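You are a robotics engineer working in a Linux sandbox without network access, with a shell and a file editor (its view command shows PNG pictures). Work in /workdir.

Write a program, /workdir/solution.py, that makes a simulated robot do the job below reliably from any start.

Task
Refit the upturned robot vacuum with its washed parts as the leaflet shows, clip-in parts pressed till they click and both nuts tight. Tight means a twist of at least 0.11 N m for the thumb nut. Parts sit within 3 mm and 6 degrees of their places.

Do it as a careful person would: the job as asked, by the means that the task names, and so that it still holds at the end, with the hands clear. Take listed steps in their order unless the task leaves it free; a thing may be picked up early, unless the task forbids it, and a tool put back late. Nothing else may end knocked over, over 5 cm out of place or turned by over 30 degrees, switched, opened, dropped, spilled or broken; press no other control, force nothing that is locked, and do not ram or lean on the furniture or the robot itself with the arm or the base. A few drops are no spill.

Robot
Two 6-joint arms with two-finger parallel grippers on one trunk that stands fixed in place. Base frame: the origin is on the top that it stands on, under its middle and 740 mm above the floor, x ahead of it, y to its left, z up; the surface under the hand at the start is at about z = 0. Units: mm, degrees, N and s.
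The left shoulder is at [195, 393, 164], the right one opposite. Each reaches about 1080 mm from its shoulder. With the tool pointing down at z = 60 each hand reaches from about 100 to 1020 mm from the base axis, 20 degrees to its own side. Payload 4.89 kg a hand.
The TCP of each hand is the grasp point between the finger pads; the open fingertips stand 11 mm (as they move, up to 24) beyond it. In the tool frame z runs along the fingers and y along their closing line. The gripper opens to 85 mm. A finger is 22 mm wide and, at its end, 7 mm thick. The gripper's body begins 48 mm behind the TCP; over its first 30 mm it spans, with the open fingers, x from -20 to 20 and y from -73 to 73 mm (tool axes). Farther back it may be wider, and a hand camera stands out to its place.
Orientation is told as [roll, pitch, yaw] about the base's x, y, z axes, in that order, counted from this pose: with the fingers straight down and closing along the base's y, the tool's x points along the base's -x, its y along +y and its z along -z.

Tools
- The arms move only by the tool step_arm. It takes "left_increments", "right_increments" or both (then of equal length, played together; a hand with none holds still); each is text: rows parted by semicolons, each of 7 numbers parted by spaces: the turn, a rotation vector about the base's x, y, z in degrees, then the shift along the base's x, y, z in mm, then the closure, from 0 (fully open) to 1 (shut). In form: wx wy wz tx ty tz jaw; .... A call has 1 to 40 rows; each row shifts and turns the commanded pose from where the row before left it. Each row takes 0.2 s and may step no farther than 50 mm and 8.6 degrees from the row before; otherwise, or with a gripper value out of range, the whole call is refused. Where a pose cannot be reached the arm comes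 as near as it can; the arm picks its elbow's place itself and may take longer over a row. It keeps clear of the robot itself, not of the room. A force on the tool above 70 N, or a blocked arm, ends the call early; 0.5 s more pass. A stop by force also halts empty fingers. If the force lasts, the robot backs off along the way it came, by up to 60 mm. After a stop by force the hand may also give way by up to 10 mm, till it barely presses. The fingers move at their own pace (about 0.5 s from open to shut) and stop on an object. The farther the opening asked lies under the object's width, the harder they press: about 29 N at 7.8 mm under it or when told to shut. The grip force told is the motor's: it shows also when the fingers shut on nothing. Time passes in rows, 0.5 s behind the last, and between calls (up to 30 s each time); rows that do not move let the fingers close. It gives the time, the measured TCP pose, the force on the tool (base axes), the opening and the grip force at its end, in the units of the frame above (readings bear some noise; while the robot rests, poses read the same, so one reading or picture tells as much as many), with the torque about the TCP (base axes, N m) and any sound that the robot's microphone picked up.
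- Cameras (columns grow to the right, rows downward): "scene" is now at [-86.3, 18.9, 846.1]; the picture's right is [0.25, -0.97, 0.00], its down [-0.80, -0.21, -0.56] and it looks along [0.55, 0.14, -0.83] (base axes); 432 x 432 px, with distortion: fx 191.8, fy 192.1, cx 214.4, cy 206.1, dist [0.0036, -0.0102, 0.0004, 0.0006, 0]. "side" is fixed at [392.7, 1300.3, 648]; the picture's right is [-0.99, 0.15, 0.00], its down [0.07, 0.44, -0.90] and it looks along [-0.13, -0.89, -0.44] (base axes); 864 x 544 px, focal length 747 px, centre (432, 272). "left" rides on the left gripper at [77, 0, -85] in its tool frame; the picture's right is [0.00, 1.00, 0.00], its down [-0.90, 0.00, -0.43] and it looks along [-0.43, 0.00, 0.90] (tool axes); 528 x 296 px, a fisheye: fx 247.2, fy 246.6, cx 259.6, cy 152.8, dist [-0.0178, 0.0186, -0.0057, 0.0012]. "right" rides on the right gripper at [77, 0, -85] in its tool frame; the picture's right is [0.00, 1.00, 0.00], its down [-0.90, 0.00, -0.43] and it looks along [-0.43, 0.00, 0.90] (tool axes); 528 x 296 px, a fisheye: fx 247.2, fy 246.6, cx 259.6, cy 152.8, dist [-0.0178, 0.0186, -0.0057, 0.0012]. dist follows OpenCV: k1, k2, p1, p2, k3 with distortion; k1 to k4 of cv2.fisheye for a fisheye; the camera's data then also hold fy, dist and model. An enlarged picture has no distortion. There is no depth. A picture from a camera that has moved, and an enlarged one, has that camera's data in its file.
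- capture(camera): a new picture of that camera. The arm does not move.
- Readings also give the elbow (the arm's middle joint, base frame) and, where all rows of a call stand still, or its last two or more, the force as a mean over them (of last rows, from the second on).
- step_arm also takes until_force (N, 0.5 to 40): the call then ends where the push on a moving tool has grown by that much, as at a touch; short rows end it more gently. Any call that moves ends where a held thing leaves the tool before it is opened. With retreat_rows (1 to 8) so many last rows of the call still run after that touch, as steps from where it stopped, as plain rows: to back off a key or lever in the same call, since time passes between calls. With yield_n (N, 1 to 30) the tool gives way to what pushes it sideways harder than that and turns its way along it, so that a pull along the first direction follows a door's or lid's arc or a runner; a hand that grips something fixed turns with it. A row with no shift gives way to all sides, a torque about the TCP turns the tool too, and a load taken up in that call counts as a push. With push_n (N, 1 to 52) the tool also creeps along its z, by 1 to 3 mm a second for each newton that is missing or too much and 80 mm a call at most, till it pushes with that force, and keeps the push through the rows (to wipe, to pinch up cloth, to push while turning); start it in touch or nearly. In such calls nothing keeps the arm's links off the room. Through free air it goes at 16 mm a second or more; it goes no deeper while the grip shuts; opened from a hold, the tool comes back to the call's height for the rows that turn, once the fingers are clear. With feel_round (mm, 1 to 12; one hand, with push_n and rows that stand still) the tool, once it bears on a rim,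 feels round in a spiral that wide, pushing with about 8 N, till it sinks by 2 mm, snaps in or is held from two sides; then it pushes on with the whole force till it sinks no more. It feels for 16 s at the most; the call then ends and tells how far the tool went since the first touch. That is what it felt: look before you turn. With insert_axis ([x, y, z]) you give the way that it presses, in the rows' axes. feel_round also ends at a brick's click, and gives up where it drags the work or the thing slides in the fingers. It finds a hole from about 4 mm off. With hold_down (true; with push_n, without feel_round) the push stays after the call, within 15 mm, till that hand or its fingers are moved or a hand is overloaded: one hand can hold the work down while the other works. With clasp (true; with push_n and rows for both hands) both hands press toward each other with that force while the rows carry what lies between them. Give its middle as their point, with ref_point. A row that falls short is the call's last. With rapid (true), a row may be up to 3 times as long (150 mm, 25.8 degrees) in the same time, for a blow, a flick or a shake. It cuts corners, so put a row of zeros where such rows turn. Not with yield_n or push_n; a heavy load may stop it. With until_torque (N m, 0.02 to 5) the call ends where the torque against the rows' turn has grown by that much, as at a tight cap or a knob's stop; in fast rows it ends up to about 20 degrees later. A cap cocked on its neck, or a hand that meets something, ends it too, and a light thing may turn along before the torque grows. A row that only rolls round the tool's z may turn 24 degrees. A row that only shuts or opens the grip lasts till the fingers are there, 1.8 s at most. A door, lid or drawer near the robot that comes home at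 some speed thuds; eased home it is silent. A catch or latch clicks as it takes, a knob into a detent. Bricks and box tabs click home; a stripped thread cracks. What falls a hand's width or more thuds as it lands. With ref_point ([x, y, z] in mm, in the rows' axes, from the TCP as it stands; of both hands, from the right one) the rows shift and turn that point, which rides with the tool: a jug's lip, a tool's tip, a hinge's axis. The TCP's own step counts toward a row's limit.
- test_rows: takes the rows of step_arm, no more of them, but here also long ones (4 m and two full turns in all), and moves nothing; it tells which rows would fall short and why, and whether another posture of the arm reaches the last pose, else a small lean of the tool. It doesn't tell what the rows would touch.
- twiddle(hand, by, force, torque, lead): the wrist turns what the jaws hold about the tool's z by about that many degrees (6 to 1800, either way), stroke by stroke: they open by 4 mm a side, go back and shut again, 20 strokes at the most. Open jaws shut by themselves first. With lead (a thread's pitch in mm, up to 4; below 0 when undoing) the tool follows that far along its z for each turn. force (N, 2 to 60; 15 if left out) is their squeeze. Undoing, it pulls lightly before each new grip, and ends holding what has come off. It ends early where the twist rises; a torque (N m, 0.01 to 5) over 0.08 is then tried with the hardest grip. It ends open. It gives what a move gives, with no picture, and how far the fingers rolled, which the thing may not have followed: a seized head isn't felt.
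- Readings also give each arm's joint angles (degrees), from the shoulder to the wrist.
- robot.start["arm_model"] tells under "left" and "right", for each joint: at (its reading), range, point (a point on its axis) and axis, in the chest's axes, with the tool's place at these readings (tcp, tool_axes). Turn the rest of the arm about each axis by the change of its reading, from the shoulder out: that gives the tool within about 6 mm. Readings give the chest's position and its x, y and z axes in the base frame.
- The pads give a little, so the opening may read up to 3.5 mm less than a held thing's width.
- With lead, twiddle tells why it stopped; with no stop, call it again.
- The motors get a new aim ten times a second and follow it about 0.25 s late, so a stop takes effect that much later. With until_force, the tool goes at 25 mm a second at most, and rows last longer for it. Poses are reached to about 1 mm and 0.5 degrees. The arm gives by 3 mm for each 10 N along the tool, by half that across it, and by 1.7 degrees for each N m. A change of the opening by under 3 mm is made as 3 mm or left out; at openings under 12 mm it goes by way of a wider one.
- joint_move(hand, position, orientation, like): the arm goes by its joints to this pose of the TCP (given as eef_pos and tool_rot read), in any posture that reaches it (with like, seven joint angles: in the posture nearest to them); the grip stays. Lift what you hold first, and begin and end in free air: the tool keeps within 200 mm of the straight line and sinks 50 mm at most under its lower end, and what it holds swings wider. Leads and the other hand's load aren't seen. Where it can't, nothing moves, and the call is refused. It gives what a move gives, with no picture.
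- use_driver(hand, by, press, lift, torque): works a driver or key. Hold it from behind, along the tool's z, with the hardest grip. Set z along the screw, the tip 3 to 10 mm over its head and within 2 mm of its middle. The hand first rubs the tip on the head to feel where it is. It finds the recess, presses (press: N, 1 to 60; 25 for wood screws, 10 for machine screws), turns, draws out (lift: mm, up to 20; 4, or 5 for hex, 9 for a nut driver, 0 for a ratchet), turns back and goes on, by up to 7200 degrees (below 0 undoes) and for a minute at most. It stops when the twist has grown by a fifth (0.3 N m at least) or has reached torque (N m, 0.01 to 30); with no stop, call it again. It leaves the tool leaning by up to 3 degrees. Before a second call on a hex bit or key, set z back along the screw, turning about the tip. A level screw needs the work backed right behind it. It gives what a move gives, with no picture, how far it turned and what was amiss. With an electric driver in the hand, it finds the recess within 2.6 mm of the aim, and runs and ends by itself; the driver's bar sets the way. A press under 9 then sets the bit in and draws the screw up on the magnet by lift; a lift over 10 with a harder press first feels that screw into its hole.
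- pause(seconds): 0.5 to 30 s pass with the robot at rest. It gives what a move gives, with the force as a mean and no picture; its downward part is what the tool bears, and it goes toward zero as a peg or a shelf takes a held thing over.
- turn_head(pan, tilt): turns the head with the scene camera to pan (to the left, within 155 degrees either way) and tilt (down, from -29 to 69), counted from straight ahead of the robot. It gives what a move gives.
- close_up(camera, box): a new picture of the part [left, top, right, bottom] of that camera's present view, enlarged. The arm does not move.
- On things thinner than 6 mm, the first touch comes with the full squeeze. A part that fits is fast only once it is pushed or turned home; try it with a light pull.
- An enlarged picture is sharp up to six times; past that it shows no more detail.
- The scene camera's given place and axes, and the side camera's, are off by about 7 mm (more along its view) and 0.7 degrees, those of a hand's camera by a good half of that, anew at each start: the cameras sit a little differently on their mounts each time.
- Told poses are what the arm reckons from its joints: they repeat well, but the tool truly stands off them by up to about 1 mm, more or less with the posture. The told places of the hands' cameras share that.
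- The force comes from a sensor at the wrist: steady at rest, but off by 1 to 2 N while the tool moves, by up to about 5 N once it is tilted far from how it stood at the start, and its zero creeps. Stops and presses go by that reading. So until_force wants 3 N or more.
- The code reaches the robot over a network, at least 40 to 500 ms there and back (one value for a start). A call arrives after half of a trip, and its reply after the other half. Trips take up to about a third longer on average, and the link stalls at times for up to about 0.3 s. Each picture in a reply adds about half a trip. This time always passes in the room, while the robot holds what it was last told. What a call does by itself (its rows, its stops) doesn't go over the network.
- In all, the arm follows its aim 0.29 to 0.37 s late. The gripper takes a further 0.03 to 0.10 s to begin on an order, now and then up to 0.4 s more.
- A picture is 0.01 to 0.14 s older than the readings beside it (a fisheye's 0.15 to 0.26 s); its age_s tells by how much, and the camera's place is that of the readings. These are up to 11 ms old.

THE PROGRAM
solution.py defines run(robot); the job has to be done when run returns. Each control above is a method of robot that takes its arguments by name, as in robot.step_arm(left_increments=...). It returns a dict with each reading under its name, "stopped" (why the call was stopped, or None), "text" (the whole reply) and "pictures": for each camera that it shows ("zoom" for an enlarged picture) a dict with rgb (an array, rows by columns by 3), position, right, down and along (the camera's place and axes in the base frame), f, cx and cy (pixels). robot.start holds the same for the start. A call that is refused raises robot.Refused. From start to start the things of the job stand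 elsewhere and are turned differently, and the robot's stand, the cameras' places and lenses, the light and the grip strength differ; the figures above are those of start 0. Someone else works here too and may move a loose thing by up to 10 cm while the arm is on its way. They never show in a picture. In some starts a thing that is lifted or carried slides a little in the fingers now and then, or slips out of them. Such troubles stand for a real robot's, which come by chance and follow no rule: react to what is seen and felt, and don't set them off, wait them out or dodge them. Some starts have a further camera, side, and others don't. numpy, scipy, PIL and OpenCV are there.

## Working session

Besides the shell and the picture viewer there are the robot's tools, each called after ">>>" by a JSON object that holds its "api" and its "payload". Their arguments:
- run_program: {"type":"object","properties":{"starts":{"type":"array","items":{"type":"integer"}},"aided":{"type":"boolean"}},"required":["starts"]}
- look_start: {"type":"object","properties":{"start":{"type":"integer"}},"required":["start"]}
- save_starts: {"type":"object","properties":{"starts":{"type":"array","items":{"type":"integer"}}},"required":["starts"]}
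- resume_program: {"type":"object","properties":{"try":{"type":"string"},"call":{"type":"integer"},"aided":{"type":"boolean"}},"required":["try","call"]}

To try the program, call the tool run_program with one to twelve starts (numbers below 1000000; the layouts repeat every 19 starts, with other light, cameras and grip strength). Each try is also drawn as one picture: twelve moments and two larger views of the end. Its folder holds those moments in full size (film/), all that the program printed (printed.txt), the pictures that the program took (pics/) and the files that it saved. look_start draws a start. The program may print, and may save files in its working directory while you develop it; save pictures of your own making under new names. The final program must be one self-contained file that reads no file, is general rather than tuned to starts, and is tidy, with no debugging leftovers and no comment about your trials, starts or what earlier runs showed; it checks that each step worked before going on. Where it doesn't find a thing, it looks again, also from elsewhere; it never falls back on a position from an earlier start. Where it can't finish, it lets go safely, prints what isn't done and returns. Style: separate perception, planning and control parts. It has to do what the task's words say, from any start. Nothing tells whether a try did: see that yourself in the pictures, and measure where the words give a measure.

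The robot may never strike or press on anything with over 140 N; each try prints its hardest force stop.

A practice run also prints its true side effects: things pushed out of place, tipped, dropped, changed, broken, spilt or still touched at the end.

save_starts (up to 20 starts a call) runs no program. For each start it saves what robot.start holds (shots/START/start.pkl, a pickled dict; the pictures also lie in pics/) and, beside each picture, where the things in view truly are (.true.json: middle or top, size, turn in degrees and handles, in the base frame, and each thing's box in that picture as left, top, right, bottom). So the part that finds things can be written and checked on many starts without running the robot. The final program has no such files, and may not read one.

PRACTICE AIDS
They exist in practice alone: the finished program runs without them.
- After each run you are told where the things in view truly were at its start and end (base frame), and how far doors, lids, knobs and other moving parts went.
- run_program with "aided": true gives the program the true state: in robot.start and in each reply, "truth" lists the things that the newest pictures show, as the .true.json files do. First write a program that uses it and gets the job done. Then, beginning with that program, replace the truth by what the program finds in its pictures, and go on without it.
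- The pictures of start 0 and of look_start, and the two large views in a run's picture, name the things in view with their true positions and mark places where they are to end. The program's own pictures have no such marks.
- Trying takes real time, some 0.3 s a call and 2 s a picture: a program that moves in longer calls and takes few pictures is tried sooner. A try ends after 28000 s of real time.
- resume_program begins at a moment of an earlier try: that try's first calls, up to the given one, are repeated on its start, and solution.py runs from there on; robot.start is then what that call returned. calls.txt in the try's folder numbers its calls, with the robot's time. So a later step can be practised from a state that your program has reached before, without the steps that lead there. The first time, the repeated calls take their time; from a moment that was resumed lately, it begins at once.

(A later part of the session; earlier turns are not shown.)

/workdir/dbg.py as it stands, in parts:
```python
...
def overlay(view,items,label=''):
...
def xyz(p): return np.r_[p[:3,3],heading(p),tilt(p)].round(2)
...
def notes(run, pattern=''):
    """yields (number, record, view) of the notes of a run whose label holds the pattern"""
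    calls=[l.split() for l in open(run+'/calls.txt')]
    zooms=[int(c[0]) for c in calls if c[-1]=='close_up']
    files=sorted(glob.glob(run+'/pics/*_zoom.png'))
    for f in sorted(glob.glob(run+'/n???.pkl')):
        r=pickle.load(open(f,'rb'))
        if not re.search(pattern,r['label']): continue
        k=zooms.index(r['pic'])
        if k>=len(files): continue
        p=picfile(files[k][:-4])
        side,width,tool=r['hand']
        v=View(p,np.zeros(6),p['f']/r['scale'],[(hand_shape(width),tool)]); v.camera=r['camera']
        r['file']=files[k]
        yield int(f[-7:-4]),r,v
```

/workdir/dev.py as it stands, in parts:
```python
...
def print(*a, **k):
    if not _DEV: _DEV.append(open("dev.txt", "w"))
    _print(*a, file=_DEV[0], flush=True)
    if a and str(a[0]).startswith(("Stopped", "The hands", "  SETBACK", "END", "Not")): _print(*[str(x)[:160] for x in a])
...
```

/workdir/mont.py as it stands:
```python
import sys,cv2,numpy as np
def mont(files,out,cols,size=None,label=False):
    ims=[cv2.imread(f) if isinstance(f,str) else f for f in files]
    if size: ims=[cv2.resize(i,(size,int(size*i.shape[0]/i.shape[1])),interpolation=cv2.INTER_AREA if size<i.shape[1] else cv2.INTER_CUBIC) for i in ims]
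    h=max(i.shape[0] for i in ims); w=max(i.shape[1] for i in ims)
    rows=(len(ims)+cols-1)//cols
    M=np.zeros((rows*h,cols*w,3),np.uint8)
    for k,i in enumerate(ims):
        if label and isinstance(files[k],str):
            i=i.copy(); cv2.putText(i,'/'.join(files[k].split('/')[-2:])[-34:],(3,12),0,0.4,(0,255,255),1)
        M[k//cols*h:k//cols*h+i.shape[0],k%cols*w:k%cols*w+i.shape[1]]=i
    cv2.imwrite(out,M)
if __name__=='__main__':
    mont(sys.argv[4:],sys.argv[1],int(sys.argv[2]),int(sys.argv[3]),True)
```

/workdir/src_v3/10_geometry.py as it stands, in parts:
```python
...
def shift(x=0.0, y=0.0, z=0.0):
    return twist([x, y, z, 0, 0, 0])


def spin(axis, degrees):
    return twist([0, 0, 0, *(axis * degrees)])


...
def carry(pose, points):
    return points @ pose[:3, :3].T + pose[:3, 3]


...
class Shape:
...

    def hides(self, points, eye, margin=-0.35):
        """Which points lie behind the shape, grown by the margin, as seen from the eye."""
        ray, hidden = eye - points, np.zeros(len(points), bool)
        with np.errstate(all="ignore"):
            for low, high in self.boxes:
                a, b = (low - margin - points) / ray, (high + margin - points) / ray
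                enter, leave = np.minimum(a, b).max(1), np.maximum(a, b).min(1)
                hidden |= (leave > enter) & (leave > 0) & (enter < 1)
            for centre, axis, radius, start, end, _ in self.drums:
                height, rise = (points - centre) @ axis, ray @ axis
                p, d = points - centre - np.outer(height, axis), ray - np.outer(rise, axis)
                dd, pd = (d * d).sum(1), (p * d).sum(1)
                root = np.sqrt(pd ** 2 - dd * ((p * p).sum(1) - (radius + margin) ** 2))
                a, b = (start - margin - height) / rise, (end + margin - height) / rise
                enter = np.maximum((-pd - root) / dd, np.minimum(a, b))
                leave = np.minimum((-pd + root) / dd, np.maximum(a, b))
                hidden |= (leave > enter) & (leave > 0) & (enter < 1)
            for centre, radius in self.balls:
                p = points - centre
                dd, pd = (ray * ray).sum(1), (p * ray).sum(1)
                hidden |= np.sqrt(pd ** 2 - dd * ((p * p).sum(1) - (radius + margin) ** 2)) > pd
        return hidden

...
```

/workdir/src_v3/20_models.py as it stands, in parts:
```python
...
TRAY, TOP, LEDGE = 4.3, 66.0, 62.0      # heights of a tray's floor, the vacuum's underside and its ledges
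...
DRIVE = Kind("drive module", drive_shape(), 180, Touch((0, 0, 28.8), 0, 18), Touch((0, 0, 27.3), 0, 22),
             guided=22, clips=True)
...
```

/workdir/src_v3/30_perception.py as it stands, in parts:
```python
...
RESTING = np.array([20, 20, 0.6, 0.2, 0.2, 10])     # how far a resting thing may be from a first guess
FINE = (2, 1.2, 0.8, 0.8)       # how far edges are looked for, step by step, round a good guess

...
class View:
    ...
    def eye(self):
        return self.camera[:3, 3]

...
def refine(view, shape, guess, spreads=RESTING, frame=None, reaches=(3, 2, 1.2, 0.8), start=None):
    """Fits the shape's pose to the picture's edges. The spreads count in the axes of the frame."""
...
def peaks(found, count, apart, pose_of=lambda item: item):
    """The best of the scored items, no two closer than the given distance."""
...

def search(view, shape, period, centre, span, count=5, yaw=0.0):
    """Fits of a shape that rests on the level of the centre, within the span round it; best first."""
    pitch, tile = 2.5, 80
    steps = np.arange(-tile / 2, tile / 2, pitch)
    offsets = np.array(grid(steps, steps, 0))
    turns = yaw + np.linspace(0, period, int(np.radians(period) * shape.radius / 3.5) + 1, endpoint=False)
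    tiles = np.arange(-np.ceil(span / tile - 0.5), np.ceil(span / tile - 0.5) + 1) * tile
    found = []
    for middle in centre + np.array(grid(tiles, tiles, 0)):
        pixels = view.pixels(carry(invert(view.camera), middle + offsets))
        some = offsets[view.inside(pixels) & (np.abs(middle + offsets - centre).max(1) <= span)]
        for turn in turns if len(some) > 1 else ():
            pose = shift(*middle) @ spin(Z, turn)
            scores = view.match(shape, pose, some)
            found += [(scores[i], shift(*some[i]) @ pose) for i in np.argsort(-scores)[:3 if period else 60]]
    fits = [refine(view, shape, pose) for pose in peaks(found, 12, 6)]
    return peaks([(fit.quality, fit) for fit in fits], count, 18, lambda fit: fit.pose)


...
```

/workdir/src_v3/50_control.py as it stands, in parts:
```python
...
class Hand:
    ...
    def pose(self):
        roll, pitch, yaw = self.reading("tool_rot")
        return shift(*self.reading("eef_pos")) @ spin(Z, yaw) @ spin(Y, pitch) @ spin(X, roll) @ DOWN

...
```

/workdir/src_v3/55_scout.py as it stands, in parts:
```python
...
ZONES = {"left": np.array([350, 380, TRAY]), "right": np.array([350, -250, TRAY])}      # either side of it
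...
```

View /tmp/m.png

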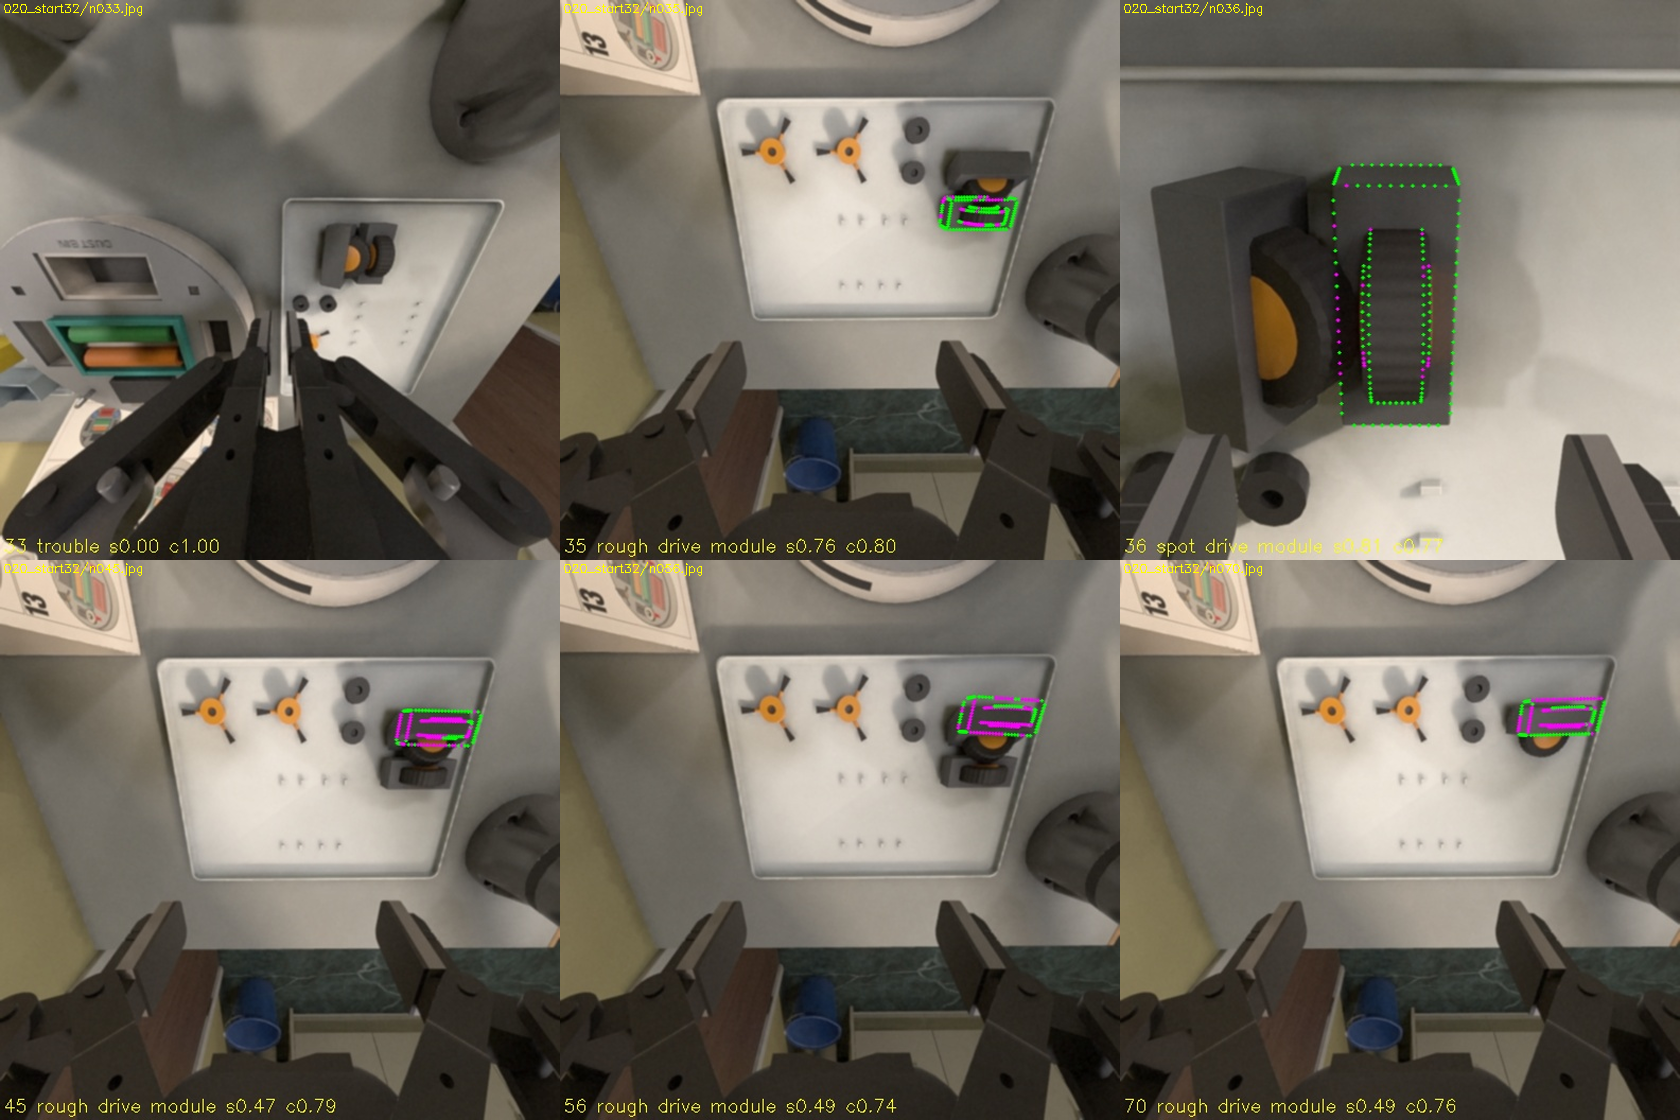

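```bash
cd /workdir && python3 - <<'E'
import re
def sub(f,a,b):
    s=open(f).read(); assert s.count(a)==1,(f,a,s.count(a)); open(f,'w').write(s.replace(a,b))
G,M,P,L,C,S,J=['src/'+n for n in ('10_geometry.py','20_models.py','30_perception.py','40_planning.py','50_control.py','55_scout.py','60_job.py')]
sub(G,'''    def hides(self, points''','''    def bounds(self, pose):
        """The lowest and the highest corner of the room that the shape takes up in this pose."""
        points = carry(pose, np.vstack([np.vstack(self.edges)[:, :3], np.zeros(3)]))
        return points.min(0), points.max(0)

    def resting(self, pose):
        """The pose shifted till the shape rests on the level z = 0, with its middle over the origin."""
        low, high = self.bounds(pose)
        return shift(*-(low + high)[:2] / 2, -low[2]) @ pose

    def hides(self, points''')
sub(P,'''FINE = (2,''','''LEANING = np.array([20, 20, 4, 6, 6, 10])           # the same for one that has fallen over
FINE = (2,''')
sub(P,'''def search(view, shape, period, centre, span, count=5, yaw=0.0):
    """Fits of a shape that rests on the level of the centre, within the span round it; best first."""
    pitch, tile = 2.5, 80
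''','''def search(view, shape, period, centre, span, count=5, yaw=0.0, fallen=None):
    """Fits of a shape that rests on the level of the centre, within the span round it; best first.

    It stands upright, unless the turn by which it has fallen over is given.
    """
    pitch, tile = 2.5, 80
    rest, spreads = (np.eye(4), RESTING) if fallen is None else (shape.resting(fallen), LEANING)
''')
sub(P,"pose = shift(*middle) @ spin(Z, turn)\n","pose = shift(*middle) @ spin(Z, turn) @ rest\n")
sub(P,"fits = [refine(view, shape, pose) for pose in peaks(found, 12, 6)]","fits = [refine(view, shape, pose, spreads) for pose in peaks(found, 12, 6)]")
E
python3 build.py dev.py hooks.py run1.py
cat > t_stray.py <<'E'
import time,sys
from dbg import *
ims=[]
for n,r,v in notes('runs/020_start32','drive'):
    if n not in (35,36,70,402): continue
    span=200 if 'rough' in r['label'] else 40
    centre=ZONES['left'] if span>100 else np.array([240,270,TRAY])
    res=[]
    t=time.time()
    for roll in range(15,181,15):
        fits=search(v,DRIVE.shape,360,centre,span,2,fallen=spin(X,roll))
        res+=[(f.quality,roll,f) for f in fits]
    print(n,r['label'],'time',time.time()-t)
    res.sort(key=lambda a:-a[0])
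    for q,roll,f in res[:7]: print('  ',roll,xyz(f.pose),'q%.2f s%.2f c%.2f n%.0f'%(q,f.support,f.colour,f.amount))
    ims.append(overlay(v,[(DRIVE.shape,res[0][2].pose)],str(n)))
for i,im in enumerate(ims): cv2.imwrite('/tmp/s%d.png'%i,im)
E
time python3 t_stray.py; python3 mont.py /tmp/m.png 2 700 /tmp/s?.png; nproc
```

```text
35 rough drive module time 24.250426054000854
   135 [264.62 494.66  45.74 162.33 142.38] q0.48 s0.66 c0.54 n20
   75 [265.14 561.1   19.33 -64.01  88.15] q0.48 s0.68 c0.80 n16
   165 [402.49 400.3   56.51  89.43 166.66] q0.47 s0.57 c0.67 n42
   165 [518.98 555.32  57.78  64.33 167.85] q0.42 s0.56 c0.57 n22
   180 [406.6  402.31  55.56  89.27 176.71] q0.41 s0.51 c0.66 n26
   90 [402.78 393.32  22.1  -89.55  94.93] q0.41 s0.53 c0.61 n47
   120 [ 266.92  531.39   36.13 -169.44  115.12] q0.38 s0.64 c0.56 n16
36 spot drive module time 2.5334179401397705
   105 [252.51 331.84  23.12   2.93  99.06] q0.49 s0.61 c0.64 n54
   165 [221.1  290.37  61.82   0.03 169.73] q0.48 s0.80 c0.37 n41
   90 [253.63 331.28  19.84  -0.33  89.03] q0.46 s0.60 c0.59 n55
   135 [259.02 292.69  43.92  89.28 135.67] q0.43 s0.56 c0.58 n26
   150 [221.9  291.81  55.91  -0.86 152.48] q0.42 s0.67 c0.40 n47
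   120 [255.25 293.15  39.75  89.52 121.03] q0.42 s0.55 c0.59 n26
   165 [240.15 306.98  56.06 131.12 163.15] q0.39 s0.54 c0.53 n21
70 rough drive module time 36.36170148849487
   60 [259.1  558.51  17.6  -66.01  54.82] q0.68 s0.88 c0.80 n17
   180 [280.83 570.06  54.44 108.58 175.61] q0.55 s0.69 c0.63 n33
   30 [245.41 545.17  11.08 114.6   28.04] q0.55 s0.68 c0.66 n23
   15 [247.01 551.61   7.6  115.34   1.35] q0.53 s0.83 c0.56 n17
   135 [403.32 386.22  50.38 -91.54 142.21] q0.52 s0.58 c0.82 n48
   150 [403.02 384.45  60.73 -89.88 149.5 ] q0.52 s0.57 c0.82 n43
   165 [391.12 383.88  62.12  90.41 153.4 ] q0.51 s0.56 c0.85 n42
402 MISSED drive module time 3.3885796070098877
   150 [ 202.74  291.63   53.68 -170.66  152.45] q0.22 s0.55 c0.16 n30
   90 [ 251.67  284.83   16.57 -172.87   76.94] q0.20 s0.46 c0.19 n35
   135 [ 207.1   286.4    47.2  -172.01  133.44] q0.18 s0.43 c0.18 n31
   75 [261.54 286.83  19.78 145.05  67.9 ] q0.17 s0.37 c0.22 n23
   150 [ 250.12  298.32   52.89 -171.61  148.78] q0.16 s0.37 c0.19 n20
   120 [ 214.21  290.     33.96 -171.16  126.65] q0.15 s0.38 c0.17 n33
   90 [ 211.14  276.77   21.41 -173.85   85.97] q0.15 s0.41 c0.12 n36
2
real	1m12.635s
user	1m11.671s
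sys	0m0.277s
```

View /tmp/m.png

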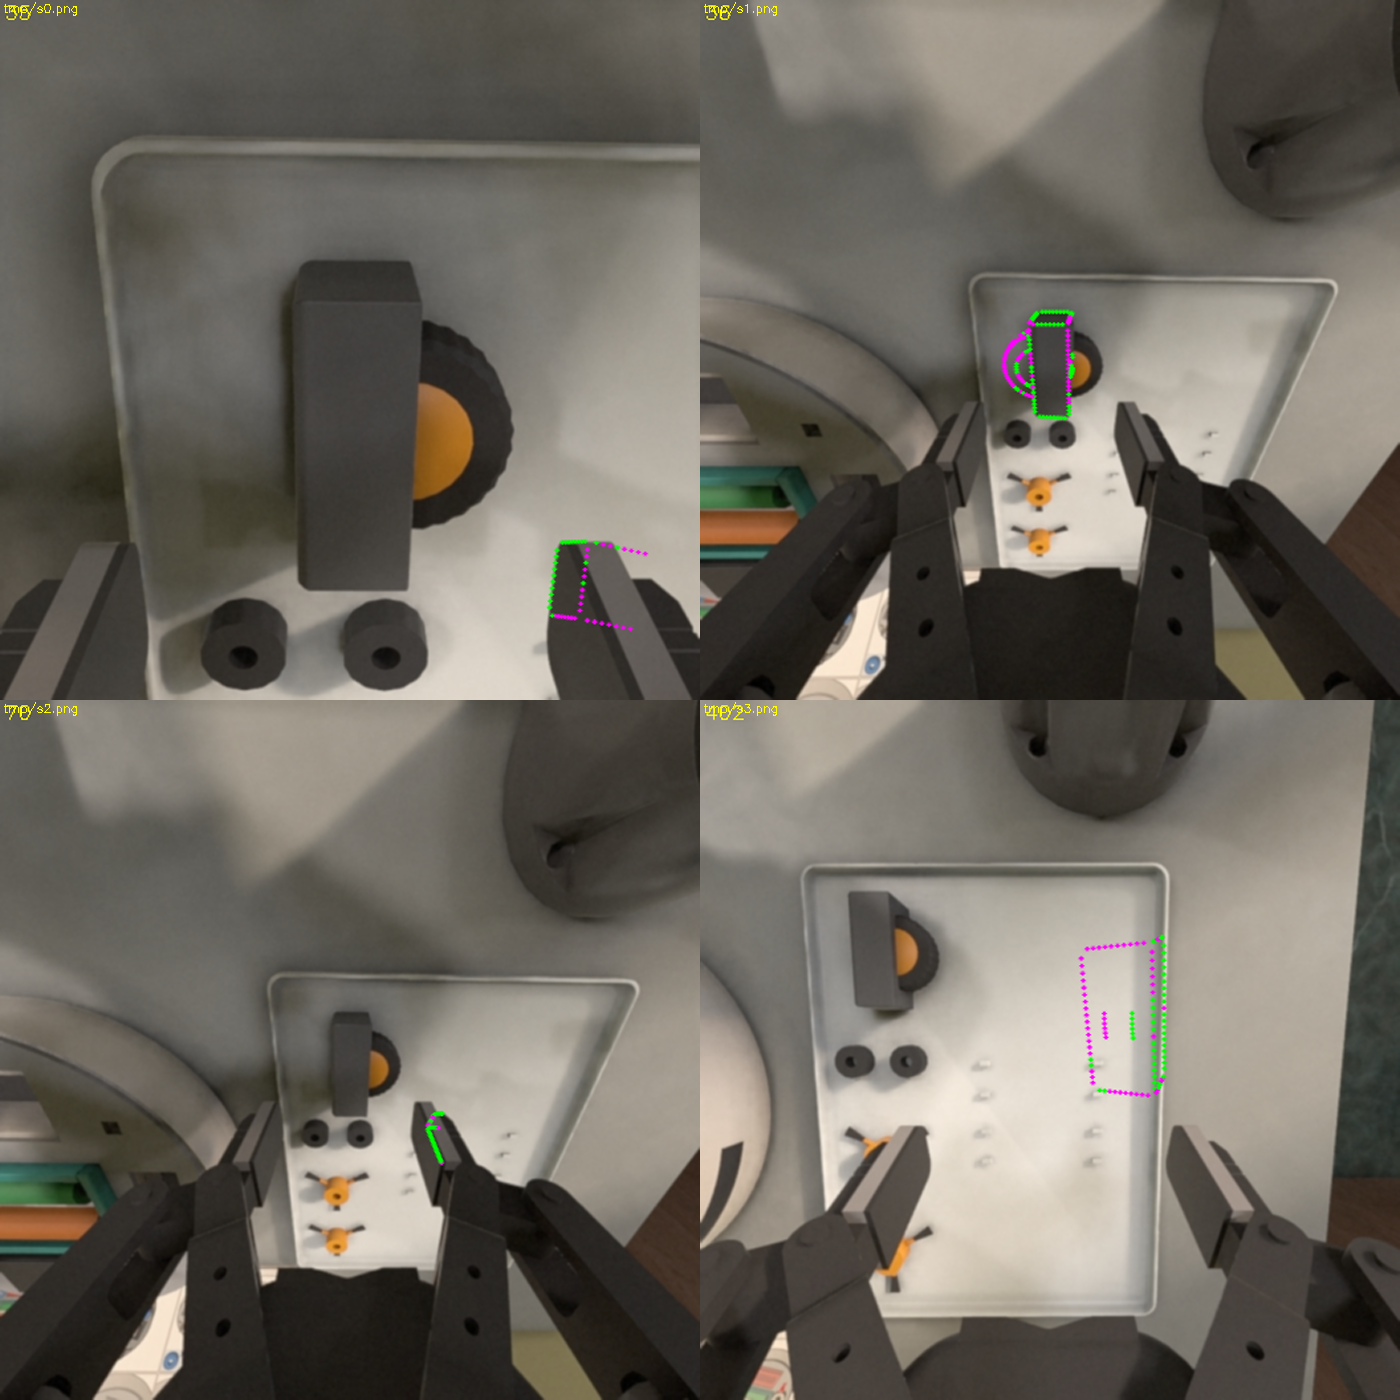

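```bash
cd /workdir && ls runs/020_start32/pics | head -8; ls runs/020_start32/pics | tail -4; ls runs/020_start32/pics/*_zoom.png | wc -l; grep -c close_up runs/020_start32/calls.txt; cat $(ls runs/020_start32/pics/*_zoom.json | head -1); ls runs/020_start32/pics/*_zoom.png | sed 's/.*\///' | tr '\n' ' ' | cut -c1-900
```

```text
000_left.json
000_left.png
000_right.json
000_right.png
000_scene.json
000_scene.png
000_side.json
000_side.png
992_zoom.json
992_zoom.png
995_zoom.json
995_zoom.png
431
431
{"position": [414.3, 379.7, 374.1], "right": [0.0003, 1.0, 0.0019], "down": [0.9956, -0.0005, 0.0936], "along": [0.0936, 0.0018, -0.9956], "f": 251.3, "cx": 265.2, "cy": 274.8, "age_s": 0.183}003_zoom.png 009_zoom.png 013_zoom.png 017_zoom.png 021_zoom.png 025_zoom.png 029_zoom.png 032_zoom.png 036_zoom.png 041_zoom.png 046_zoom.png 047_zoom.png 059_zoom.png 068_zoom.png 073_zoom.png 078_zoom.png 079_zoom.png 092_zoom.png 096_zoom.png 1003_zoom.png 1006_zoom.png 1009_zoom.png 1010_zoom.png 1015_zoom.png 1018_zoom.png 101_zoom.png 1021_zoom.png 1025_zoom.png 102_zoom.png 1032_zoom.png 1035_zoom.png 1038_zoom.png 1039_zoom.png 1044_zoom.png 1047_zoom.png 1050_zoom.png 1053_zoom.png 1060_zoom.png 1064_zoom.png 1067_zoom.png 1068_zoom.png 1074_zoom.png 1078_zoom.png 1081_zoom.png 1084_zoom.png 1091_zoom.png 1095_zoom.png 1098_zoom.png 1099_zoom.png 1100_zoom.png 1107_zoom.png 1111_zoom.png 1114_zoom.png 1121_zoom.png 1122_zoom.png 1125_zoom.png 1128_zoom.png 1131_zoom.png 1134_zoom.png 1137_zoom.png 1140_zoom.png 1146_zoom.png 1147_zoom.png 114_zoom.png 1152_zoom.png 1155_zoom.pn
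```

```bash
cd /workdir && python3 - <<'E'
s=open('dbg.py').read()
s=s.replace("files=sorted(glob.glob(run+'/pics/*_zoom.png'))","files=sorted(glob.glob(run+'/pics/*_zoom.png'),key=lambda f:int(os.path.basename(f).split('_')[0]))")
open('dbg.py','w').write(s)
E
time python3 t_stray.py; python3 mont.py /tmp/m.png 2 700 /tmp/s?.png
```

```text
35 rough drive module time 43.09700894355774
   60 [238.52 257.95  16.79 179.88  59.37] q0.66 s0.81 c0.67 n75
   45 [ 238.27  258.39   15.67 -179.88   56.14] q0.65 s0.80 c0.68 n74
   90 [229.74 249.38  20.7  179.24  90.6 ] q0.61 s0.67 c0.83 n63
   15 [ 239.78  310.97    7.93 -178.44   10.68] q0.61 s0.68 c0.81 n71
   165 [250.04 310.05  56.59 176.56 165.46] q0.60 s0.74 c0.64 n33
   120 [238.23 281.02  30.37  -0.59 123.25] q0.60 s0.70 c0.72 n67
   180 [233.35 312.64  48.27   2.69 173.74] q0.56 s0.69 c0.67 n31
36 spot drive module time 3.6100308895111084
   60 [ 240.34  258.01   17.2  -179.93   58.61] q0.53 s0.86 c0.39 n74
   120 [240.29 280.94  31.24   0.66 123.3 ] q0.52 s0.72 c0.51 n58
   135 [237.73 282.    44.04   1.14 136.39] q0.48 s0.69 c0.47 n45
   15 [237.42 304.96   7.59 171.81  13.9 ] q0.45 s0.53 c0.74 n58
   180 [215.03 292.99  51.58 -87.06 178.53] q0.42 s0.52 c0.64 n31
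   165 [ 208.37  275.04   61.62 -179.32  164.01] q0.42 s0.55 c0.57 n30
   90 [240.72 333.08  12.45   0.2   91.16] q0.42 s0.59 c0.50 n54
70 rough drive module time 43.82580232620239
   75 [ 240.79  247.34   21.15 -179.54   89.73] q0.65 s0.79 c0.68 n73
   90 [238.18 247.76  16.98 179.9   89.84] q0.63 s0.78 c0.65 n74
   135 [225.35 246.51  46.57 -92.64 132.94] q0.50 s0.71 c0.50 n39
   105 [242.38 279.73  30.66   0.07 106.79] q0.48 s0.55 c0.75 n54
   90 [236.57 274.52  14.34   1.33  88.27] q0.47 s0.55 c0.74 n44
   150 [ 244.67  247.85   50.67 -179.08  153.83] q0.47 s0.52 c0.83 n39
   165 [236.05 266.87  52.25  -1.48 169.2 ] q0.47 s0.55 c0.73 n40
402 MISSED drive module time 2.100794792175293
   90 [ 241.79  246.59   20.98 -179.12   89.91] q0.73 s0.88 c0.67 n83
   75 [ 241.92  246.88   20.43 -178.34   87.01] q0.73 s0.89 c0.67 n70
   165 [236.73 265.08  51.53  -2.   167.84] q0.59 s0.69 c0.72 n51
   180 [ 237.29  264.74   49.7  -176.39  175.92] q0.55 s0.66 c0.70 n34
   105 [239.11 246.59  32.18 178.72 104.86] q0.53 s0.66 c0.64 n64
   150 [ 233.    245.85   53.76 -179.98  150.91] q0.50 s0.58 c0.74 n44
   90 [240.78 275.14  21.36   3.59  92.64] q0.49 s0.60 c0.68 n56
real	1m37.553s
user	1m35.508s
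sys	0m0.194s
```

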